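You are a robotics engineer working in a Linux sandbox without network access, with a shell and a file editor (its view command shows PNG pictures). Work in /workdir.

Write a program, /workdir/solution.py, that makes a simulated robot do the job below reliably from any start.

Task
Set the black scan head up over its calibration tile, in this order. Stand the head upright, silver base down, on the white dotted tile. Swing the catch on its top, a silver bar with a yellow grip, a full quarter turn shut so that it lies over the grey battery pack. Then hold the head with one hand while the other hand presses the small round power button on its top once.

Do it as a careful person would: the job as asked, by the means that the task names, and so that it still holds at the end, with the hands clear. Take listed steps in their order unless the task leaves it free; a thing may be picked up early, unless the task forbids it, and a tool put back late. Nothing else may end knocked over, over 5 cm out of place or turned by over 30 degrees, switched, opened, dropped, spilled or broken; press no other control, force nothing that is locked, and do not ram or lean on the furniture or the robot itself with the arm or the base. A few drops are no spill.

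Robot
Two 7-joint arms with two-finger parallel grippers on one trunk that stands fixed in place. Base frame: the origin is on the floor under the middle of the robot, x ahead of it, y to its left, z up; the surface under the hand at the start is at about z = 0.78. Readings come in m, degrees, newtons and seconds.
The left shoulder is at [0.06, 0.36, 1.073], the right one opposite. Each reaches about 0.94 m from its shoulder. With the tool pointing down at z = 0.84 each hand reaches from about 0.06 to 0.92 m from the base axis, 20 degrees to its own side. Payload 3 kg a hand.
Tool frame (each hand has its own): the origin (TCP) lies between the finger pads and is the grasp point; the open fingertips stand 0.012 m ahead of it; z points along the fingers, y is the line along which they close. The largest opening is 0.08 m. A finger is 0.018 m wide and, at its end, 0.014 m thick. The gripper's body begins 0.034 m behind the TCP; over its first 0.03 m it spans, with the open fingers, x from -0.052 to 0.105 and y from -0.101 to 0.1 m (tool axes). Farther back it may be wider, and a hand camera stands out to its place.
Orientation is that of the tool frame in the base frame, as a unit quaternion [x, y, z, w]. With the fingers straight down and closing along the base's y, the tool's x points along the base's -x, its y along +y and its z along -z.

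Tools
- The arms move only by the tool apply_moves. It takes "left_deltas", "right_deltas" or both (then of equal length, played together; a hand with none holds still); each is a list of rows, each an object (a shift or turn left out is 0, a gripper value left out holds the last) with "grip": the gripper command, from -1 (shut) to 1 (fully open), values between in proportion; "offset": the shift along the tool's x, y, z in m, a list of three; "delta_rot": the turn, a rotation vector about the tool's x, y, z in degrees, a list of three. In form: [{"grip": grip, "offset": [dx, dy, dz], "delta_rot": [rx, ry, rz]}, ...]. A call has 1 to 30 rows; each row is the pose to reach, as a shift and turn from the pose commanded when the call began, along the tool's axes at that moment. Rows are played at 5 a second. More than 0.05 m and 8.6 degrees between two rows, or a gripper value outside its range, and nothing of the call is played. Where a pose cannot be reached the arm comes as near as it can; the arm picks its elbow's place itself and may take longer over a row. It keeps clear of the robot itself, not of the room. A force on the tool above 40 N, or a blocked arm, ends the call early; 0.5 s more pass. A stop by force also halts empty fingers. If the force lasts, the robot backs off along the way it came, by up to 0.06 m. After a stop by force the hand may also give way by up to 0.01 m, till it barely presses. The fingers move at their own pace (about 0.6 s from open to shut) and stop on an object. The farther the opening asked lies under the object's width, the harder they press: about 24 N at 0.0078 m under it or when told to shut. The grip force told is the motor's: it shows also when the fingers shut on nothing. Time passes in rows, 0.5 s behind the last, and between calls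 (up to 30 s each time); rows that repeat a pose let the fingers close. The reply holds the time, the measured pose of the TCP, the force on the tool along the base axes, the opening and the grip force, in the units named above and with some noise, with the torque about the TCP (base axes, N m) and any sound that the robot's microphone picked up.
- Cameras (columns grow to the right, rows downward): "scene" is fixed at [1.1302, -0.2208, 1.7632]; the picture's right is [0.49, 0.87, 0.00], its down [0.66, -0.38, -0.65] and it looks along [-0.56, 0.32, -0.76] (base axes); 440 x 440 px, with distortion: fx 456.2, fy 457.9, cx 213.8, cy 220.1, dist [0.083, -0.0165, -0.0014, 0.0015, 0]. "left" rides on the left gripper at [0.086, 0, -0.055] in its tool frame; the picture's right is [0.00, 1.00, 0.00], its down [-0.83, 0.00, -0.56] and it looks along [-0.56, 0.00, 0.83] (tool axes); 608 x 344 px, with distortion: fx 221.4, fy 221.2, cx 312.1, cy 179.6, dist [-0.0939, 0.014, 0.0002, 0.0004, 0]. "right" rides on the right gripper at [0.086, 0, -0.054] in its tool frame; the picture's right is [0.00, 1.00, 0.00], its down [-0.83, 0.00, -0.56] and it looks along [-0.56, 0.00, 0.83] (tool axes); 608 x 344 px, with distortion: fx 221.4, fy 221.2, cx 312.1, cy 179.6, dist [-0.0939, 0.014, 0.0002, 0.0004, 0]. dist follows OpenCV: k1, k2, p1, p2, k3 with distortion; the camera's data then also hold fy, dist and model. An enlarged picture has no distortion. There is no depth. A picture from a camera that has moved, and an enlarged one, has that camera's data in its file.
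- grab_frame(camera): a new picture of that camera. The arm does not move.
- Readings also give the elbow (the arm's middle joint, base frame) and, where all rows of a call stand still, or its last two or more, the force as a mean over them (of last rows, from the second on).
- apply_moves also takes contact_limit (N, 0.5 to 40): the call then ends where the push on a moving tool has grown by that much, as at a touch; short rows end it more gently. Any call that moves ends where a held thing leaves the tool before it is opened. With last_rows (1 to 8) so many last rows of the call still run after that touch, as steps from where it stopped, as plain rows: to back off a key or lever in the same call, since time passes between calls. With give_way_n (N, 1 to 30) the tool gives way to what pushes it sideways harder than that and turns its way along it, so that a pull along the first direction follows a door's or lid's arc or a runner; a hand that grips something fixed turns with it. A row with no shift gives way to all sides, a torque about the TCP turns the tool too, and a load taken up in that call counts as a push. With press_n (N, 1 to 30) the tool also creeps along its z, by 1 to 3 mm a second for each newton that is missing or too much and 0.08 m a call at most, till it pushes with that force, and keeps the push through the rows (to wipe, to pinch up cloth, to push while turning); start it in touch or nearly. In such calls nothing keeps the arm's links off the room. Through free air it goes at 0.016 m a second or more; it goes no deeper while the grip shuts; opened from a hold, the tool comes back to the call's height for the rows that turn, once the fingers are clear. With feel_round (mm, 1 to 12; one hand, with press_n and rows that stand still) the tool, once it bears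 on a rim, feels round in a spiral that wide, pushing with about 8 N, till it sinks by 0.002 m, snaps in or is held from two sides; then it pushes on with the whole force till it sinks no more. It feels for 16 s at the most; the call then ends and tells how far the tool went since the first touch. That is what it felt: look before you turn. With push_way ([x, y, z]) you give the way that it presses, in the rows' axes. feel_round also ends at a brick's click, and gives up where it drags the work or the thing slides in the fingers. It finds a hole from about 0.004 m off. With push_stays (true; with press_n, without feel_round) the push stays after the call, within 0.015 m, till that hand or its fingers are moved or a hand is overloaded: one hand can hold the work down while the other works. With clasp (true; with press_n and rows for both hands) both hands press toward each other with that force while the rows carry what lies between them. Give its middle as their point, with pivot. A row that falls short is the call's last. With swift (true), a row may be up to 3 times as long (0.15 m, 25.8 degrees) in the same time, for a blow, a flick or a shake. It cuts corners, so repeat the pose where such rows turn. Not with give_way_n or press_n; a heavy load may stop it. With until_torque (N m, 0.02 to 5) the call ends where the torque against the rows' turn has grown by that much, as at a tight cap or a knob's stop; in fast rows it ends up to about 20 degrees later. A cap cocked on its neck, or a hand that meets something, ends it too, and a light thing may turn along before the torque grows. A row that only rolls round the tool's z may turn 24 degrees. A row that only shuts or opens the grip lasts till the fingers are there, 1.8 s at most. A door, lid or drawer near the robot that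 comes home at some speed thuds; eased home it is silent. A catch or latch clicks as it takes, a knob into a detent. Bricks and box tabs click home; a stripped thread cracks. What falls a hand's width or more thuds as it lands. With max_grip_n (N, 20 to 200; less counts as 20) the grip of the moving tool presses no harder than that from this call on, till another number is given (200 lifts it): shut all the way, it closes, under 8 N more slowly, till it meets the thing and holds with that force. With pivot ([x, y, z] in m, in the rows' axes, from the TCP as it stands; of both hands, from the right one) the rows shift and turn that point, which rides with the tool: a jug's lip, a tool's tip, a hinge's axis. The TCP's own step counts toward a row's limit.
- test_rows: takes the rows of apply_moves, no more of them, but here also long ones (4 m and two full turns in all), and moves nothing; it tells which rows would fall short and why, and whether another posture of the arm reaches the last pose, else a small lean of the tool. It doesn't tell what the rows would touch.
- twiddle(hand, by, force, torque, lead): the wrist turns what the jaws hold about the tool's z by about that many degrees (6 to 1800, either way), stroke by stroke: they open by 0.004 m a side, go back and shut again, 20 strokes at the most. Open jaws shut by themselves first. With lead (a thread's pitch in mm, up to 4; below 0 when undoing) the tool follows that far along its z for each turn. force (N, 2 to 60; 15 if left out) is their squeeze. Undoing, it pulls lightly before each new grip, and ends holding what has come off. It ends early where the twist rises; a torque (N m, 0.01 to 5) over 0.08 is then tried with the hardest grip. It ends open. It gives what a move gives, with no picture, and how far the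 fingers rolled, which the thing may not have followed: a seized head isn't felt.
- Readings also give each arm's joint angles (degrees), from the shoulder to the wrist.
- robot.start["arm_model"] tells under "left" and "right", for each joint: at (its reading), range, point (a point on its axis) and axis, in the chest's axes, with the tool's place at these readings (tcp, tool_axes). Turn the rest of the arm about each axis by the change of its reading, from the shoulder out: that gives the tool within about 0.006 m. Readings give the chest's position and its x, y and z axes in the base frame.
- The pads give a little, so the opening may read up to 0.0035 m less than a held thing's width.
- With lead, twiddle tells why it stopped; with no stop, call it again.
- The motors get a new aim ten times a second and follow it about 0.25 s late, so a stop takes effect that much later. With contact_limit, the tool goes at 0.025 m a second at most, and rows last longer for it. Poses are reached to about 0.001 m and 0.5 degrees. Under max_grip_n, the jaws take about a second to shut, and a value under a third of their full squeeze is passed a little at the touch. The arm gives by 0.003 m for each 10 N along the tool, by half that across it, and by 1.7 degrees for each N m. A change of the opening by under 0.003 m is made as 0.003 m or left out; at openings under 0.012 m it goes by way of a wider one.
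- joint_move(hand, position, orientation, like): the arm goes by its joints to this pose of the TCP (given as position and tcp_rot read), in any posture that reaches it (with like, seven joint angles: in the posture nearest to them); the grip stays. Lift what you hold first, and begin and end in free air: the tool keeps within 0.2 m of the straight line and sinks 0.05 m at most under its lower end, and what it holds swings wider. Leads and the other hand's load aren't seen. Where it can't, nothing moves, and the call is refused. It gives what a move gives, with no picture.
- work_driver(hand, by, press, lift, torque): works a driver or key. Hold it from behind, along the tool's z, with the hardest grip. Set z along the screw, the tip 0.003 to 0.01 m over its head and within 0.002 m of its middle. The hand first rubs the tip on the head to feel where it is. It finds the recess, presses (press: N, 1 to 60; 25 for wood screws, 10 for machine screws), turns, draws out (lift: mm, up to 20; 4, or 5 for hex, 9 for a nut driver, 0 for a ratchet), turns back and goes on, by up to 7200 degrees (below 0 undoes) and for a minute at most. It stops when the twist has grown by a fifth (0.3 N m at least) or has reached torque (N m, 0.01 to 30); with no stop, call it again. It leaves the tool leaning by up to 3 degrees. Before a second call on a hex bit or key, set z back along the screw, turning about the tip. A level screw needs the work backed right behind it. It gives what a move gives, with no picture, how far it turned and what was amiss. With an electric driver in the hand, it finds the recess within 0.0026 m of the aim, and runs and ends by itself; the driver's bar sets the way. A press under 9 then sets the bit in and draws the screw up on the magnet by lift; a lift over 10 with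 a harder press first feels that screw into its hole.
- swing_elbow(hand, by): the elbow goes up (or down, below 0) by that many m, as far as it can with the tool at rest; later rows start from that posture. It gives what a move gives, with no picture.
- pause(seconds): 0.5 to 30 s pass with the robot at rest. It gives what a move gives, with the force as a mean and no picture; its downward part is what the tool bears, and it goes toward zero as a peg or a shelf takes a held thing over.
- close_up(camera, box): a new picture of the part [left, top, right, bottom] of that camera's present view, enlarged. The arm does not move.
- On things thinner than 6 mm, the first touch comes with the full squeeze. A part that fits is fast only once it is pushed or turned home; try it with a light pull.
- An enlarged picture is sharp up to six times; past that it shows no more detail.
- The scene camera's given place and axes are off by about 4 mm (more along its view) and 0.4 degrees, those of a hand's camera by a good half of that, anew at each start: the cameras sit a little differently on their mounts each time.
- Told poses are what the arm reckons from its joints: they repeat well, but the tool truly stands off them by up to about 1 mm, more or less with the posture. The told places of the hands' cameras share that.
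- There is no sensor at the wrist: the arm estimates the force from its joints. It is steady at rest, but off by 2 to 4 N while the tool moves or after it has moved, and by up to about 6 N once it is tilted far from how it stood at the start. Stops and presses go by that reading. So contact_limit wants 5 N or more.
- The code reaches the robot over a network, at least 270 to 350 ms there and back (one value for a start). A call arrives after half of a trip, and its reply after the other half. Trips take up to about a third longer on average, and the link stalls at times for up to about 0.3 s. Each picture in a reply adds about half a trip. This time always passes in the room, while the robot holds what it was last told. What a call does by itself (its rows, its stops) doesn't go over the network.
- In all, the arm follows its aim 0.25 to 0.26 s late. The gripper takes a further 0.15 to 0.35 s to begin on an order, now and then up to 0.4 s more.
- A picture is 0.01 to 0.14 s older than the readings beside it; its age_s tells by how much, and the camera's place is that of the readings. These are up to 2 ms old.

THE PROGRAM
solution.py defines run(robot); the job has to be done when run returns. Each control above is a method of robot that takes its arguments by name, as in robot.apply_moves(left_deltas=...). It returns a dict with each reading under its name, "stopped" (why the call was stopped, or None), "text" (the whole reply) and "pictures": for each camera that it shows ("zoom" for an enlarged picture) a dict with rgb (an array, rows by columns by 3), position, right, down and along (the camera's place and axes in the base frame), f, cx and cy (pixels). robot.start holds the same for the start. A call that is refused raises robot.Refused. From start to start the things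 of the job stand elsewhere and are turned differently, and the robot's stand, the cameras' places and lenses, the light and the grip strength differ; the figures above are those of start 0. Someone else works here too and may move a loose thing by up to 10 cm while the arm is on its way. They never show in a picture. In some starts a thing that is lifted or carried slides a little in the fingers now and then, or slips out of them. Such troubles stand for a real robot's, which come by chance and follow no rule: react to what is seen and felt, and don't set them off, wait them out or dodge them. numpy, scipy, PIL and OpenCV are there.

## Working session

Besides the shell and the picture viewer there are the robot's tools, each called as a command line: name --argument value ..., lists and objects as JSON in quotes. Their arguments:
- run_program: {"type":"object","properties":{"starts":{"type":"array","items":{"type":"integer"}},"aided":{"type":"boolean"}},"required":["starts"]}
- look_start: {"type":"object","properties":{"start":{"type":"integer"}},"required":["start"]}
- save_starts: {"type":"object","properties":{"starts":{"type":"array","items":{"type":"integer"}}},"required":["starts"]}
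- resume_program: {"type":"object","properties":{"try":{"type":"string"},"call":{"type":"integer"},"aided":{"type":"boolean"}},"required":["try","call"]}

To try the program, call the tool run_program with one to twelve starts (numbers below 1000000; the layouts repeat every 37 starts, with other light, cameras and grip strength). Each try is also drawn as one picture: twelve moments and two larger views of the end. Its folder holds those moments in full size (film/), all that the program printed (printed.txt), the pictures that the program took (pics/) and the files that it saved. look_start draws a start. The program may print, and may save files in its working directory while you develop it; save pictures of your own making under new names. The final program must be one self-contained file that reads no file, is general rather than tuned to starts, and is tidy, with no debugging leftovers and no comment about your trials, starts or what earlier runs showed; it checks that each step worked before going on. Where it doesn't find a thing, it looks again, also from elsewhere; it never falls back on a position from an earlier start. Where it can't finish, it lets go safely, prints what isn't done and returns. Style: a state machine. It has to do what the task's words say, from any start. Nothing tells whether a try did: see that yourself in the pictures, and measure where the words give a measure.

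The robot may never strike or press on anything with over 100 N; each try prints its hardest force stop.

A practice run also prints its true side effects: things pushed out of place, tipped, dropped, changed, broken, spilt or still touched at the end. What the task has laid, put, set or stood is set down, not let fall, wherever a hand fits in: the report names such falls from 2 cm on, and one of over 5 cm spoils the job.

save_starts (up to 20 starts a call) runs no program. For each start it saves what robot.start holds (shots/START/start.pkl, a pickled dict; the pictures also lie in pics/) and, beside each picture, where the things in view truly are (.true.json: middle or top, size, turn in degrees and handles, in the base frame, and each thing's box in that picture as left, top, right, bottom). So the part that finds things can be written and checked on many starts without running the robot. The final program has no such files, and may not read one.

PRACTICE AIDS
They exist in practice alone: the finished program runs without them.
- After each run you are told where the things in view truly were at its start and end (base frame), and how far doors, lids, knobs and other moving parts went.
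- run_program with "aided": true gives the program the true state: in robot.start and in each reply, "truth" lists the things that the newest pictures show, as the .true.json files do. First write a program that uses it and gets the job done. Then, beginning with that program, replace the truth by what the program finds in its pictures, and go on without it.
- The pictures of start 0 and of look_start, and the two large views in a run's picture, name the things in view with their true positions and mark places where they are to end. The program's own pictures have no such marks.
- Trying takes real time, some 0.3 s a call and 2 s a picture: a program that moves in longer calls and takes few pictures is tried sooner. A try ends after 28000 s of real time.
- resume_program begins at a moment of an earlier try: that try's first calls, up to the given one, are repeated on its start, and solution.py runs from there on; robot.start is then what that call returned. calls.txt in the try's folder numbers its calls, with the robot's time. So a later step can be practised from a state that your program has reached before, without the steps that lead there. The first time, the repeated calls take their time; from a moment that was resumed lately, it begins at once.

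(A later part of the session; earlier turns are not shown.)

```bash
cd /workdir; ls; wc -l src/*; cat runs/015_start38/log.txt | head -80
```

```text
dev
pics
runs
shots
solution.py
src
start0
  126 src/a_base.py
  332 src/b_vision.py
   34 src/b_z_bench.py
  188 src/c_arm.py
  316 src/d_plan.py
   77 src/e_hands.py
   54 src/e_z_eyes.py
  342 src/f_job.py
 1469 total
0 survey  t=0 real 0
1   tile left ('d0.62', '2,1,0 0.2')
2   tile right ('d0.79', '-2,2,0 0.3')
3   head left ('d0.65', '2,1,0 0.1', 'tilt 0', 90.0, True) (0, 90.0)
3 carry_head left t=0 real 6
8   head left None (0, 90.0)
8   TROUBLE the head is not to be seen where it should be
8 recover  t=14 real 14
9 survey  t=18 real 16
13   tile left ('d0.55', '2,-1,0 0.2')
14   tile right ('d0.92', '-2,0,-0 0.4')
15   head left ('d0.47', '0,1,0 0.1', 'tilt 0', 90.0, True) (0, 90.0)
15 carry_head left t=18 real 23
19   head left None (0, 90.0)
19   TROUBLE the head is not to be seen where it should be
19 recover  t=26 real 28
20 survey  t=29 real 29
24   tile left ('d0.55', '2,-2,0 0.2')
25   tile right ('d0.92', '-2,0,-0 0.3')
26   head left ('d0.47', '0,1,0 0.0', 'tilt 0', 90.0, True) (0, 90.0)
26 carry_head left t=29 real 35
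30   head left None (0, 90.0)
30   TROUBLE the head is not to be seen where it should be
30 recover  t=37 real 39
31 survey  t=40 real 40
35   tile left ('d0.55', '2,-1,0 0.2')
36   tile right ('d0.92', '-2,0,0 0.3')
37   head left ('d0.47', '0,1,0 0.1', 'tilt 0', 90.0, True) (0, 90.0)
37 carry_head left t=40 real 46
41   head left None (0, 90.0)
41   TROUBLE the head is not to be seen where it should be
41 recover  t=48 real 51
42 survey  t=52 real 53
46   tile left ('d0.55', '2,-1,0 0.1')
47   tile right ('d0.92', '-2,0,-0 0.4')
48   head left ('d0.47', '0,1,0 0.1', 'tilt 0', 90.0, True) (0, 90.0)
48 carry_head left t=52 real 60
52   head left None (0, 90.0)
52   TROUBLE the head is not to be seen where it should be
52 recover  t=59 real 64
53 survey  t=62 real 66
57   tile left ('d0.55', '1,-1,0 0.2')
58   tile right ('d0.92', '-2,0,-0 0.3')
59   head left ('d0.47', '0,1,0 0.1', 'tilt 0', 90.0, True) (0, 90.0)
59 carry_head left t=62 real 73
63   head left None (0, 90.0)
63   TROUBLE the head is not to be seen where it should be
63 recover  t=69 real 77
64 survey  t=73 real 79
68   tile left ('d0.55', '1,-1,0 0.2')
69   tile right ('d0.92', '-2,0,-0 0.3')
70   head left ('d0.47', '-0,1,0 0.1', 'tilt 0', 90.0, True) (0, 90.0)
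70 carry_head left t=73 real 86
74   head left None (0, 90.0)
74   TROUBLE the head is not to be seen where it should be
74 recover  t=80 real 90
75 survey  t=84 real 92
79   tile left ('d0.55', '1,-1,0 0.2')
80   tile right ('d0.92', '-2,0,-0 0.4')
81   head left ('d0.47', '0,1,0 0.1', 'tilt 0', 90.0, True) (0, 90.0)
81 carry_head left t=84 real 99
85   head left None (0, 90.0)
85   TROUBLE the head is not to be seen where it should be
85 recover  t=91 real 104
86 survey  t=94 real 106
90   tile left ('d0.55', '1,-1,0 0.2')
91   tile right ('d0.92', '-2,0,-0 0.4')
92   head left ('d0.47', '0,1,0 0.0', 'tilt 0', 90.0, True) (0, 90.0)
92 carry_head left t=94 real 113
96   head left None (0, 90.0)
96   TROUBLE the head is not to be seen where it should be
96 recover  t=103 real 118
97 survey  t=106 real 120
101   tile left ('d0.55', '1,-1,0 0.2')
102   tile right ('d0.92', '-2,0,-0 0.3')
103   head left ('d0.47', '0,1,0 0.1', 'tilt 0', 90.0, True) (0, 90.0)
103 carry_head left t=106 real 128
107   head left None (0, 90.0)
107   TROUBLE the head is not to be seen where it should be
107 recover  t=115 real 134
```

```bash
cd /workdir; cat src/a_base.py src/b_vision.py
```

```text
"""Stand the scan head on its tile, shut the pack catch, hold the head and press its power button.

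Lengths are in metres and angles in degrees; poses are 4 x 4 matrices in the base frame.

The head's frame lies under the middle of its foot, x toward the button end and z up. The tile's
frame lies under its middle. The last step needs both hands at the tile, so a tile that only one
hand reaches is first drawn closer and at the end slid home again with the head standing on it.
"""
from dataclasses import dataclass, field
from functools import cached_property
from itertools import islice

import cv2
import numpy as np
from scipy import ndimage
from scipy.spatial.distance import cdist
from scipy.spatial.transform import Rotation

MM = 0.001
BENCH_Z = 0.78
TILE_HEIGHT = 16 * MM
TILE_HALF = 50 * MM
BODY_WIDTH = 72 * MM
PIVOT = np.array([4, 0, 0]) * MM
BUTTON = np.array([51, 19, 144]) * MM
HANDS = ("left", "right")


class Trouble(Exception):
    """A step did not work; the job goes on from what can be seen."""


# ---------------------------------------------------------------- poses

def pose(position=(0, 0, 0), rotation=np.eye(3)):
    matrix = np.eye(4)
    matrix[:3, :3], matrix[:3, 3] = rotation, position
    return matrix


def level(x=0.0, y=0.0, z=0.0, yaw=0.0):
    """An upright pose."""
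    c, s = np.cos(np.radians(yaw)), np.sin(np.radians(yaw))
    return np.array([[c, -s, 0, x], [s, c, 0, y], [0, 0, 1, z], [0, 0, 0, 1.0]])


def tool(position, heading, pitch, camera_up):
    """A tool pose whose fingers point along `heading`, `pitch` below the level, jaws side by side."""
    z = unit(heading) * np.cos(np.radians(pitch)) - [0, 0, np.sin(np.radians(pitch))]
    y = unit(heading + (-90 if camera_up else 90))
    return pose(position, np.column_stack([np.cross(y, z), y, z]))


def unit(heading):
    return np.array([np.cos(np.radians(heading)), np.sin(np.radians(heading)), 0.0])


def wrap(angle, period=360):
    return (angle + period / 2) % period - period / 2


def bearing(vector):
    return np.degrees(np.arctan2(vector[1], vector[0]))


def yaw_of(frame):
    return bearing(frame[:3, 0])


def tilt_of(frame):
    return np.degrees(np.arccos(np.clip(frame[2, 2], -1, 1)))


def apart(a, b):
    """The distance between two poses over the bench."""
    return float(np.linalg.norm(a[:2, 3] - b[:2, 3]))


def gap_to_line(frame, start, end):
    """The distance over the bench between a pose and the line from start to end."""
    offset, line = frame[:2, 3] - start[:2, 3], end[:2, 3] - start[:2, 3]
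    return float(np.linalg.norm(offset - line * np.clip(offset @ line / max(line @ line, 1e-9), 0, 1)))


def moved(frame, shift):
    return pose(frame[:3, 3] + shift, frame[:3, :3])


def raised(frame, height):
    return moved(frame, [0, 0, height])


def placed(frame, points):
    return np.asarray(points) @ frame[:3, :3].T + frame[:3, 3]


def inverse(frame):
    return np.linalg.inv(frame)


def glide(start, end, turn=None):
    """Upright poses along the straight line from start to end, turning by `turn` on the way."""
    turn = wrap(yaw_of(end) - yaw_of(start)) if turn is None else turn
    count = int(max(apart(start, end) / 0.06, abs(turn) / 20)) + 2
    return [level(*(start[:3, 3] * (1 - s) + end[:3, 3] * s), yaw_of(start) + turn * s)
            for s in np.linspace(0, 1, count)]


def in_steps(start, poses, step, turn_step):
    """The way from start through poses, cut into steps that are no longer than given."""
    steps = []
    for end in poses:
        shift = end[:3, 3] - start[:3, 3]
        turn = Rotation.from_matrix(start[:3, :3].T @ end[:3, :3]).as_rotvec()
        count = max(1, int(np.ceil(max(np.linalg.norm(shift) / step,
                                       np.degrees(np.linalg.norm(turn)) / turn_step))))
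        shares = np.arange(1, count + 1)[:, None] / count
        steps += map(pose, start[:3, 3] + shift * shares, start[:3, :3] @ Rotation.from_rotvec(turn * shares).as_matrix())
        start = end
    return steps


def grid(*axes):
    """All combinations of the given coordinates in mm, as points in m."""
    return np.stack(np.meshgrid(*axes, indexing="ij"), -1).reshape(-1, len(axes)) * MM


# ---------------------------------------------------------------- the look of the head and the tile

def rectangle_edges(x0, x1, y0, y1, z, bright_inside):
    """Points on a level rectangle (mm), each with the direction in which it gets darker."""
    xs, ys = np.arange(x0 + 2, x1 - 1, 2.0), np.arange(y0 + 2, y1 - 1, 2.0)
    sides = [(grid(xs, y0, z), -90), (grid(xs, y1, z), 90), (grid(x0, ys, z), 180), (grid(x1, ys, z), 0)]
    sign = 1 if bright_inside else -1
    return np.vstack([np.hstack([points, np.tile(sign * unit(out), (len(points), 1))])
                      for points, out in sides])


def circle_edges(x, y, z, radius, bright_inside, count):
    out = np.array([unit(angle) for angle in np.arange(count) * 360 / count])
    return np.hstack([(np.array([x, y, z]) + out * radius) * MM, out if bright_inside else -out])


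LABEL_CENTRE = np.array([-38.2, 0, 176]) * MM
LABEL_EDGES = rectangle_edges(-61.4, -15.0, -15.2, 15.2, 176, True)
DISPLAY_EDGES = rectangle_edges(13.7, 70, -24.3, -2.6, 142.2, False)
HEAD_EDGES = np.vstack([LABEL_EDGES, DISPLAY_EDGES[DISPLAY_EDGES[:, 0] < 69 * MM],
                        circle_edges(5.2, 18, 142.5, 2.8, True, 8), circle_edges(5.2, 27, 142.5, 2.8, True, 8)])
HEAD_WHITE = grid(np.arange(-56, -19, 6), np.arange(-11, 12, 5.5), 176)
HEAD_DARK = np.vstack([grid(np.arange(-60, -14, 7), [-19.5, 19.5], 176), grid([-65, -11], [-12, 0, 12], 176),
                       grid(np.arange(20, 69, 8), [-30, 2, 32], 142), grid([22, 32, 66], [10, 18, 25], 142),
                       grid(np.arange(-66, -10, 9), [-32, 32], 140)])
HEAD_CYAN = grid(np.arange(19, 66, 3), [-15, -12], 142)
HEAD_YELLOW = grid([2, 6], [-2, 2], 197)
HEAD_BOXES = np.array([[[-30, -30, 0], [30, 30, 21]], [[-70, -52, 21], [78, 52, 60]],
                       [[-74, -36, 60], [74, 36, 141]], [[-68, -22, 141], [-5, 22, 175]]]) * MM
HEAD_HULL = np.array([[[-81, -54, 0], [84, 54, 66]], [[-74, -36, 66], [84, 36, 143]],
                      [[-68, -25, 143], [-3, 25, 181]], [[-16, -20, 143], [11, 7, 198]]]) * MM
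CATCH_BOXES = np.array([[[-50, -5, 177], [7, 5, 181]], [[-19, -4.5, 181], [7, 4.5, 197]]]) * MM
DISPLAY = grid(np.arange(17, 68, 1.5), np.arange(-18, -8, 1.5), 142)

TILE_DOTS = grid(np.arange(-36, 37, 12), np.arange(-23, 38, 12), 16)
TILE_RIM = rectangle_edges(-49.3, 49.3, -49.3, 49.3, 16, True)[::2]
TILE_EDGES = np.vstack([circle_edges(*dot / MM, 2.3, False, 4) for dot in TILE_DOTS])


def catch_frame(head, angle):
    """The frame of the catch, which lies along -x when shut (0) and along -y when open (90)."""
    return head @ level(*PIVOT, angle)


def tile_picture(cell, blur):
    """The tile seen from above on a greyer ground, rows along y."""
    y, x = np.mgrid[-72:72.1:0.5, -72:72.1:0.5]
    picture = np.where(np.maximum(abs(x), abs(y)) < 49.5, 1.0, 0.7)
    for dot in TILE_DOTS / MM:
        picture[np.hypot(x - dot[0], y - dot[1]) < 2.3] = 0.15
    picture[(abs(x) < 38) & (abs(y + 39.5) < 2.5)] = 0.65
    picture = ndimage.gaussian_filter(picture, blur / MM / 0.5)
    every = round(cell / MM / 0.5)
    first = (len(picture) // 2) % every
    return picture[first::every, first::every].astype(np.float32)


def hidden(points, eye, frame, boxes):
    """Which points the boxes (corners in the given frame) hide from the eye."""
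    start = placed(inverse(frame), points)[:, None]
    ray = placed(inverse(frame), eye) - start + 1e-9
    first, second = (boxes[:, 0] - start) / ray, (boxes[:, 1] - start) / ray
    enter, leave = np.minimum(first, second).max(-1), np.maximum(first, second).min(-1)
    return ((leave > np.maximum(enter, 0)) & (enter < 1)).any(-1)


# ---------------------------------------------------------------- pictures

class View:
    """A picture with its camera."""

    def __init__(self, picture):
        self.data = picture
        self.eye = np.asarray(picture["position"], float)
        self.axes = np.array([picture["right"], picture["down"], picture["along"]], float)
        self.rgb = picture["rgb"].astype(np.float32)
        self.grey = self.rgb.mean(-1)
        self.height, self.width = self.grey.shape

    def project(self, points):
        """Columns and rows of base-frame points; far outside for points that are out of sight."""
        local = (points - self.eye) @ self.axes.T
        depth = np.maximum(local[..., 2], 1e-3)
        x, y = local[..., 0] / depth, local[..., 1] / depth
        r2 = x * x + y * y
        k1, k2, p1, p2, k3 = self.data.get("dist", np.zeros(5))
        bend = np.minimum(r2, 4.0)
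        scale = 1 + bend * (k1 + bend * (k2 + bend * k3))
        x, y = (x * scale + 2 * p1 * x * y + p2 * (bend + 2 * x * x),
                y * scale + 2 * p2 * x * y + p1 * (bend + 2 * y * y))
        pixels = np.stack([self.data["cx"] + self.data["f"] * x,
                           self.data["cy"] + self.data.get("fy", self.data["f"]) * y], -1) - 0.5
        return np.where((r2 < 4)[..., None] & (local[..., 2:] > 1e-3), pixels, -1e4)

    def shows(self, points, border=1):
        pixels = self.project(points)
        return ((pixels >= border) & (pixels < np.array([self.width, self.height]) - 1 - border)).all(-1)

    def sample(self, image, points):
        """The image's values at an array of rows of points; NaN outside the picture."""
        return cv2.remap(image, self.project(points).astype(np.float32), None, cv2.INTER_LINEAR,
                         borderValue=(np.nan,) * 4)

    def grain(self, point):
        """How many metres a pixel covers at a point."""
        return max((point - self.eye) @ self.axes[2], 0.02) / self.data["f"]

    def distance(self, frame):
        return float(np.linalg.norm(frame[:3, 3] - self.eye))

    def box(self, point, radius):
        """The part of the picture round a point, or None if the point is out of sight."""
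        if not self.shows(point, 3):
            return None
        half = max(radius / self.grain(point), self.height / 12) * np.array([self.width / self.height, 1])
        size = np.array([self.width, self.height])
        half = np.minimum(half, size / 2)
        middle = np.clip(self.project(point), half, size - half)
        return [int(round(v)) for v in (*(middle - half), *(middle + half))]


def plane(centre, radius, cell, z):
    """A level square of points, rows along y."""
    steps = np.arange(-round(radius / cell), round(radius / cell) + 1) * cell
    x, y = np.meshgrid(centre[0] + steps, centre[1] + steps)
    return np.stack([x, y, np.full_like(x, z)], -1)


def peaks(score, spacing, count):
    """Row and column of the highest local maxima."""
    rows, columns = np.nonzero((score == ndimage.maximum_filter(score, spacing)) & (score > 0))
    return [(rows[i], columns[i]) for i in np.argsort(-score[rows, columns])[:count]]


def guess_heads(view, centre, radius, z):
    """Likely poses of a head whose foot stands at height z, as (score, pose), the best first."""
    cell = 3 * MM
    points = plane(centre, radius, cell, z + LABEL_CENTRE[2])
    smooth = cv2.GaussianBlur(view.rgb, (0, 0), max(0.5, 0.8 * MM / view.grain(points.mean((0, 1)))))
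    light = np.log(smooth.mean(-1) + 10)
    flat = view.sample(light, points)
    flat[np.isnan(flat)] = light.mean()
    spots = cv2.GaussianBlur(flat, (0, 0), 3) - cv2.GaussianBlur(flat, (0, 0), 7)
    turns = np.array([level(yaw=yaw)[:3, :3] for yaw in range(0, 360, 6)])
    shifts = grid([-3, 0, 3], [-3, 0, 3], 0)
    parts = [HEAD_WHITE, HEAD_DARK, HEAD_CYAN, HEAD_YELLOW]
    offsets = np.einsum("tij,pj->tpi", turns, np.vstack(parts) - LABEL_CENTRE)
    offsets = (offsets[:, None] + shifts[None, :, None]).reshape(len(turns) * len(shifts), -1, 3)
    guesses = []
    for row, column in peaks(spots, 9, 25):
        colours = view.sample(smooth, points[row, column] + offsets) + 10
        white, dark, cyan, yellow = np.split(colours, np.cumsum([len(part) for part in parts[:-1]]), 1)
        paper = np.nan_to_num(white, nan=10).mean(1)[:, None]
        dark, cyan, yellow = (np.nan_to_num(part / paper, nan=0.6) for part in (dark, cyan, yellow))
        evenness = np.nan_to_num(white / paper).mean(-1).std(1)
        score = (1 - np.minimum(dark.mean(-1), 1.2).mean(1) - evenness
                 + np.clip(2 * (cyan[..., 1:].min(-1) - cyan[..., 0]).mean(1), -0.1, 0.3)
                 + np.clip(0.5 * (yellow[..., :2].min(-1) - yellow[..., 2]).mean(1), -0.1, 0.2))
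        best = np.argmax(score)
        turn, shift = turns[best // len(shifts)], shifts[best % len(shifts)]
        guesses.append((score[best], pose(points[row, column] + shift - turn @ LABEL_CENTRE, turn)))
    return sorted(guesses, key=lambda guess: -guess[0])


def guess_tiles(view, centre, radius, fine):
    """Likely poses of the tile, as (score, pose), the best first. A fine search needs a close-up."""
    cell, blur, half, turns = ((1.5 * MM, 1.2 * MM, 33, np.arange(0, 360, 4)) if fine else
                               (3 * MM, 2.4 * MM, 20, np.arange(0, 360, 10)))
    points = plane(centre, radius + half * cell, cell, BENCH_Z + TILE_HEIGHT)
    smooth = cv2.GaussianBlur(view.grey, (0, 0), max(0.4, 0.5 * cell / view.grain(points.mean((0, 1)))))
    flat = view.sample(smooth, points)
    flat[np.isnan(flat)] = smooth.mean()
    model = tile_picture(cell, blur)

    def detail(image):
        return image / (cv2.GaussianBlur(image, (0, 0), 6) + 1e-3) if fine else image

    middle = len(model) // 2
    window = slice(middle - half, middle + half + 1)
    flat = detail(flat)
    scores = np.array([cv2.matchTemplate(
        flat + np.indices(flat.shape).sum(0).astype(np.float32) % 2 * 0.01 * flat.mean(),
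        cv2.warpAffine(detail(model), cv2.getRotationMatrix2D((middle, middle), -float(turn), 1), model.shape,
                       borderMode=cv2.BORDER_REPLICATE)[window, window], cv2.TM_CCOEFF_NORMED)
        for turn in turns])
    best = scores.max(0)
    return [(best[row, column], level(*points[row + half, column + half, :2], BENCH_Z,
                                      turns[np.argmax(scores[:, row, column])]))
            for row, column in peaks(best, 21, 6)]


def nudge(values):
    """A small change of pose: three shifts and a rotation vector in radians."""
    return pose(values[:3], Rotation.from_rotvec(values[3:]).as_matrix())


def fit_edges(view, edges, frame, freedom, widths):
    """Move a model so that its edges lie on the picture's.

    `freedom` tells how far the six parts of the pose may be expected to be off; the edges are
    sought within each of `widths` in turn. Gives the pose and which of the edges were found.
    """
    points, normals = edges[:, :3], edges[:, 3:]
    grain = view.grain(placed(frame, points.mean(0)))
    change = np.zeros(6)

    def pixels(values, shift=0.0):
        return view.project(placed(frame @ nudge(values), points + shift))

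    for width in widths:
        width = max(width, 3 * grain)
        smooth = cv2.GaussianBlur(view.grey, (0, 0), max(0.7, width / 6 / grain))
        offsets = np.linspace(-width, width, 25)
        profiles = view.sample(smooth, placed(frame @ nudge(change),
                                              points[:, None] + normals[:, None] * offsets[:, None]))
        fall = np.nan_to_num((profiles[:, :-2] - profiles[:, 2:]) / (profiles.mean(1, keepdims=True) + 10))
        top = fall.max(1, keepdims=True)
        steep = np.maximum(fall - 0.6 * top, 1e-9)
        strength = np.clip(top[:, 0] / 0.08, 0, 1)
        seen = pixels(change, normals * (steep @ offsets[1:-1] / steep.sum(1))[:, None])
        along = pixels(change, np.cross(normals, [0, 0, MM])) - pixels(change)
        across = along[:, ::-1] * [1, -1] / (np.linalg.norm(along, axis=1, keepdims=True) + 1e-9)

        def errors(values):
            return ((pixels(values) - seen) * across).sum(1) * grain

        for scale in (width, width / 2, width / 4):
            error = errors(change)
            slope = np.column_stack([(errors(change + step) - error) * 1e3 for step in np.diag(freedom) * 1e-3])
            weight = strength / (1 + (error / scale) ** 2) ** 2 / (4 * grain) ** 2
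            change = change - freedom * np.linalg.solve(slope.T * weight @ slope + np.eye(6),
                                                        slope.T * weight @ error + change / freedom)
    return frame @ nudge(change), (abs(errors(change)) < max(0.7 * MM, 0.8 * grain)) & (strength > 0.3)


CLOSE = 0.45
LEANING = 6
FLAT = np.array([0.02, 0.02, 1e-5, 1e-5, 1e-5, 0.2])
FREE = np.array([0.02, 0.02, 0.02, 0.2, 0.2, 0.2])
SHIFTS = np.array([level(*(LABEL_CENTRE + [x, y, 0]), turn / MM) @ pose(-LABEL_CENTRE)
                   for x, y, turn in grid(*[np.arange(-9, 9.1, 1.5)] * 3)])
LEANS = np.array([pose(LABEL_CENTRE, Rotation.from_rotvec([x, y, 0], degrees=True).as_matrix()) @ pose(-LABEL_CENTRE)
                  for x in np.arange(-21, 22, 3) for y in np.arange(-21, 22, 3)])


def in_sight(view, points, head, angle):
    """Which of the points on the head's top are in the picture, with neither pack nor catch before them."""
    points = placed(head, points + [0, 0, 0.5 * MM])
    fat = np.array([[-1.5, -1.5, 0], [1.5, 1.5, 0]]) * MM
    return (view.shows(points, 3) & ~hidden(points, view.eye, head, HEAD_BOXES + fat)
            & ~hidden(points, view.eye, catch_frame(head, angle), CATCH_BOXES + fat))


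def stood_at(view, head, z):
    """The head moved along the line of sight to its label until its foot is at height z."""
    line = placed(head, LABEL_CENTRE) - view.eye
    return moved(head, line * (z - head[2, 3]) / line[2])


def sharpest(view, trials, angle):
    """Of many like poses of the head, the one whose edges show the most contrast, as (contrast, pose)."""
    edges = HEAD_EDGES[in_sight(view, HEAD_EDGES[:, :3], trials[len(trials) // 2], angle)]
    if len(edges) < 40:
        return 0.0, trials[len(trials) // 2]
    sides = np.vstack([edges[:, :3] - 1.5 * MM * edges[:, 3:], edges[:, :3] + 1.5 * MM * edges[:, 3:]])
    light = view.sample(view.grey, sides @ trials[:, :3, :3].transpose(0, 2, 1) + trials[:, None, :3, 3])
    bright, dark = np.split(light, 2, 1)
    contrast = np.nan_to_num((bright - dark) / (bright + dark + 20)).mean(1) - 0.3 * (1 - trials[:, 2, 2])
    return contrast.max(), trials[contrast.argmax()]


def fit_head(view, guess, angle, freedom):
    """The head's pose at a close guess, and the share of its label's rim that bears it out."""
    visible = in_sight(view, HEAD_EDGES[:, :3], guess, angle)
    on_label = (np.arange(len(HEAD_EDGES)) < len(LABEL_EDGES))[visible]
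    if on_label.sum() < 0.6 * len(LABEL_EDGES):
        return guess, 0.0
    head, found = fit_edges(view, HEAD_EDGES[visible], guess, freedom, (2.5 * MM, 1.5 * MM, 1.5 * MM))
    return head, found[on_label].mean()


def best_of(trials):
    return max(trials, key=lambda trial: trial[0])[1]


def standing_head(view, guess, angle, heights):
    """The pose of a head that stands at one of the heights or leans, with its share as above."""
    guess = level(*guess[:3, 3], yaw_of(guess)) if tilt_of(guess) < LEANING else guess
    upright = best_of(sharpest(view, stood_at(view, guess, z) @ SHIFTS, angle) for z in heights)
    if view.distance(upright) < CLOSE:
        leaning = best_of(sharpest(view, stood_at(view, upright, upright[2, 3] + rise) @ LEANS, angle)
                          for rise in np.arange(-12, 13, 4) * MM)
        leaning, share = fit_head(view, sharpest(view, leaning @ SHIFTS, angle)[1], angle, FREE)
        if tilt_of(leaning) >= LEANING and share > 0.7:
            return leaning, share
    return fit_head(view, level(*upright[:3, 3], yaw_of(upright)), angle, FLAT)


def held_head(view, guess, angle):
    """The pose of the head in the fingers, where it may have slipped or swung; or None."""
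    head = best_of(sharpest(view, stood_at(view, guess, guess[2, 3] + rise) @ SHIFTS, angle)
                   for rise in np.arange(-16, 5, 4) * MM)
    head, share = fit_head(view, fit_head(view, head, angle, FREE)[0], angle, FREE)
    return head if share > 0.8 else None


def fit_tile(view, guess):
    """The tile's pose near a guess, and the share of its dots that the picture bears out."""
    tile, found = fit_edges(view, np.vstack([TILE_EDGES, TILE_RIM]), guess, FLAT, (3 * MM, 2 * MM))
    return tile, found[:len(TILE_EDGES)].mean()


def catch_angle(view, head):
    """How far the catch stands open, from the outline of its yellow grip; None if that is not seen."""
    points = placed(head, plane(PIVOT, 45 * MM, MM, 180 * MM))
    colours = np.nan_to_num(view.sample(view.rgb, points)) + 20
    yellow = np.clip(colours[..., :2].min(-1) / colours[..., 2] - 1.3, 0, 0.5)
    angles = np.arange(-6, 97, 2)
    scores = [cv2.matchTemplate(yellow, hidden(points[2:-2, 2:-2].reshape(-1, 3), view.eye, catch_frame(head, angle),
                                               CATCH_BOXES[1:]).reshape(len(points) - 4, -1).astype(np.float32),
                                cv2.TM_CCOEFF_NORMED).max() for angle in angles]
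    return float(np.clip(angles[np.argmax(scores)], 0, 90)) if max(scores) > 0.55 else None


def display_lit(view, head, angle):
    """Whether the head's display shows text; None if it is out of sight."""
    points = DISPLAY[in_sight(view, DISPLAY, head, angle)]
    if len(points) < 0.3 * len(DISPLAY):
        return None
    colours = view.sample(view.rgb, placed(head, points)[None])[0]
    return bool(np.percentile(colours[:, 1:].min(-1) - colours[:, 0], 90) > 18)
```

```bash
cd /workdir; cat src/e_hands.py src/e_z_eyes.py dev/log.py dev/build.sh dev/lib.py
```

```text
# ---------------------------------------------------------------- moving the hands

class Hands:
    """Moves the hands, and keeps what they were last told and what they last read."""

    def __init__(self, robot):
        self.robot, self.reply = robot, robot.start
        self.aim = {hand: self.pose(hand) for hand in HANDS}
        self.carrying = set()

    def read(self, hand, name):
        return self.reply[f"{hand}_{name}"]

    def pose(self, hand):
        return pose(self.read(hand, "position"), Rotation.from_quat(self.read(hand, "tcp_rot")).as_matrix())

    def heard(self, sound):
        return any(line.startswith("heard") and sound in line for line in self.reply["text"].splitlines())

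    def holds_body(self, hand):
        return abs(self.read(hand, "opening") - BODY_WIDTH) < 5 * MM and self.read(hand, "grip_force") > 8

    def rows(self, hand, poses):
        changes = [inverse(self.aim[hand]) @ step for step in poses]
        return [{"offset": change[:3, 3].tolist(),
                 "delta_rot": Rotation.from_matrix(change[:3, :3]).as_rotvec(degrees=True).tolist()}
                for change in changes]

    def play(self, hand, steps, grip=None, **options):
        """Play poses as rows; tells whether a touch or the like stopped them."""
        for first in range(0, len(steps), 30):
            part = steps[first:first + 30]
            rows = [row if grip is None else {**row, "grip": grip} for row in self.rows(hand, part)]
            self.reply = self.robot.apply_moves(**{f"{hand}_deltas": rows}, **options)
            stopped = bool(self.reply["stopped"])
            self.aim[hand] = self.pose(hand) if stopped or "press_n" in options else part[-1]
            if stopped:
                return True
        return False

    def feel(self, hand, poses, speed=0.2, **options):
        """Go through the poses; tells whether the hand was stopped on the way."""
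        return self.play(hand, in_steps(self.aim[hand], poses, speed / 5, min(8, 70 * speed)), **options)

    def go(self, hand, poses, speed=0.2, **options):
        """Go through the poses, which must succeed."""
        if self.feel(hand, poses, speed, **options):
            raise Trouble(f"the {hand} hand was stopped: {self.reply['stopped']}")
        if np.linalg.norm(self.pose(hand)[:3, 3] - poses[-1][:3, 3]) > 0.015:
            self.aim[hand] = self.pose(hand)
            raise Trouble(f"the {hand} hand fell short")

    def edge_up(self, hand, frame):
        """Go the last bit to a pose slowly, ready to stop at a touch."""
        if self.feel(hand, [frame], contact_limit=8) and np.linalg.norm(self.aim[hand][:3, 3] - frame[:3, 3]) > 4 * MM:
            raise Trouble(f"the {hand} hand met something on its way")

    def test(self, hand, poses):
        verdict = self.robot.test_rows(**{f"{hand}_deltas": self.rows(hand, poses[:30])})["text"]
        if "every row is in reach" not in verdict:
            raise Trouble(f"the {hand} arm cannot go that way: {verdict}")

    def grip(self, hand, value, **options):
        self.play(hand, [self.aim[hand]] * 2, value, **options)
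        return self.read(hand, "opening")

    def swing(self, hand, frame, posture):
        """Go by the joints, high above the bench."""
        try:
            self.reply = self.robot.joint_move(hand=hand, position=frame[:3, 3].tolist(), like=posture.tolist(),
                                               orientation=Rotation.from_matrix(frame[:3, :3]).as_quat().tolist())
        except self.robot.Refused as refusal:
            raise Trouble(f"the {hand} arm cannot swing there: {refusal}")
        self.aim[hand] = self.pose(hand)
        if self.reply["stopped"]:
            raise Trouble(f"the {hand} arm was stopped: {self.reply['stopped']}")

# ---------------------------------------------------------------- looking

@dataclass
class Sighting:
    """A thing's pose and how far off the camera was; for the head, also its catch and its display."""
    pose: np.ndarray
    distance: float
    angle: float = None
    lit: bool = None


class Eyes:
    """Finds the head and the tile in the cameras' pictures."""

    def __init__(self, robot):
        self.robot = robot

    def view(self, camera):
        return View(self.robot.grab_frame(camera=camera)["pictures"][camera])

    def closer(self, camera, view, point, radius):
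        """A view that is fine enough round the point, or None if that is out of sight."""
        box = view.box(point, radius)
        if box is None or view.grain(point) < 1.1 * MM:
            return box and view
        return View(self.robot.close_up(camera=camera, box=box)["pictures"]["zoom"])

    def head(self, camera, view, near, radius, angle, heights=(BENCH_Z, BENCH_Z + TILE_HEIGHT)):
        guesses = [guess for score, guess in guess_heads(view, near[:3, 3], radius, np.mean(heights))[:3] if score > 0.45]
        for guess in ([near] if radius < 0.2 else []) + guesses:
            close = self.closer(camera, view, placed(guess, [0, 0, 0.15]), 0.11)
            if close is None:
                continue
            for _ in range(2):
                guess, share = standing_head(close, guess, angle, heights)
                seen = catch_angle(close, guess) if share > 0.3 else None
                if share > 0.85 and seen is not None:
                    return Sighting(guess, close.distance(guess), seen, display_lit(close, guess, seen))
                if seen is None:
                    break
                angle = seen
        return None

    def tile(self, camera, view, near, radius):
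        guesses = [guess for score, guess in guess_tiles(view, near[:3, 3], radius, False)[:2] if score > 0.5]
        for guess in guesses + ([near] if radius < 0.2 and all(apart(near, other) > 0.02 for other in guesses) else []):
            close = self.closer(camera, view, placed(guess, [0, 0, TILE_HEIGHT]), 0.1)
            fine = close and guess_tiles(close, guess[:3, 3], 0.025, True)
            if fine:
                tile, share = fit_tile(close, fine[0][1])
                if share > 0.7:
                    return Sighting(tile, close.distance(tile))
        return None


# ---- dev logging (aided runs only)
import pickle, time
class _Spy:
    def __init__(s,robot): s.r=robot; s.T={}; s.start=robot.start; s.Refused=robot.Refused; s.n=0; s.pics=[]; s.calls=0; s.eat(robot.start)
    def eat(s,r):
        for t in r.get('truth',[]): s.T[t['name']]=t
        if r.get('pictures') and r is not s.start:
            s.n+=1; pickle.dump(r,open('p%03d.pkl'%s.calls,'wb'))
        return r
    def __getattr__(s,n):
        def f(**k):
            s.calls+=1; return s.eat(getattr(s.r,n)(**k))
        return f
    def H(s):
        h=s.T['black scan head']; return level(*h['centre'][:2],h['foot_top_z'][0],h['yaw'])@level(-.0025)
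    def U(s):
        t=s.T['calibration tile']; return level(*t['centre'][:2],.78,t['yaw'])
def _e(A,B):
    D=inverse(B)@A; return '%.0f,%.0f,%.0f %.1f'%(*(D[:3,3]*1e3),yaw_of(D))
def run(robot):
    S=_Spy(robot); aided='truth' in robot.start; log=open('log.txt','w'); t0=time.time()
    def L(*a): print(S.calls,*a,file=log,flush=True)
    J=Job(S); eh,et=J.eyes.head,J.eyes.tile
    def head(c,*a):
        r=eh(c,*a); L('  head',c,r and ('d%.2f'%r.distance,_e(r.pose,S.H()) if aided else r.pose[:3,3].round(3),'tilt %.0f'%tilt_of(r.pose),r.angle,r.lit),aided and (S.T['black scan head']['tilt'],S.T['pack catch lever']['now'])); return r
    def tile(c,*a):
        r=et(c,*a); L('  tile',c,r and ('d%.2f'%r.distance,_e(r.pose,S.U()) if aided else r.pose[:3,3].round(3))); return r
    J.eyes.head,J.eyes.tile=head,tile
    rg=J.regard_grip
    def regard(h,g):
        r=rg(h,g); H=J.hands.pose(h)@inverse(r); L('  held',r is not g,(r[:3,3]*1e3).round(1),'tilt %.1f'%tilt_of(H),aided and (_e(H,S.H()),S.T['black scan head']['tilt']),J.hands.read(h,'grip_force')); return r
    J.regard_grip=regard
    def wrapstate(n):
        f=getattr(J,n)
        def g():
            if n!='decide': L(n,J.plan.way.hand if J.plan and n[:4] in('carr','slid','drag') else '','t=%.0f real %.0f'%(J.hands.reply['clock'],time.time()-t0))
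            try: return f()
            except Trouble as e: L('  TROUBLE',e); raise
        g.__name__=n; setattr(J,n,g)
    for n in 'survey decide carry_head slide_head drag_tile shut_catch press_button push_tile recover'.split(): wrapstate(n)
    J.run()
    if aided: L('END head-tile',_e(S.H(),S.U()),'tile-home',_e(S.U(),J.home),'real %.0f'%(time.time()-t0))
cd /workdir; LC_ALL=C; cat $(ls src/*.py | sort) > /tmp/clean.py
if [ "$1" = log ]; then cat /tmp/clean.py dev/log.py > solution.py; else cp /tmp/clean.py solution.py; fi
python3 -c "import ast;ast.parse(open('/workdir/solution.py').read())"; wc -l solution.py
import pickle,json,sys,time,glob,os
exec(''.join(open(f).read() for f in sorted(glob.glob('/workdir/src/*.py'))))
def start(i): return pickle.load(open(f'/workdir/shots/{i}/start.pkl','rb'))
def truth(i):
    T={}
    for c in ['scene','left','right']:
        for t in json.load(open(f'/workdir/shots/{i}/pics/000_{c}.true.json'))['things']: T[t['name']]=t
    h=T['black scan head'];t=T['calibration tile']
    return level(*h['centre'][:2],h['foot_top_z'][0],h['yaw'])@level(-.0025),level(*t['centre'][:2],t['foot_top_z'][0],t['yaw'])
```

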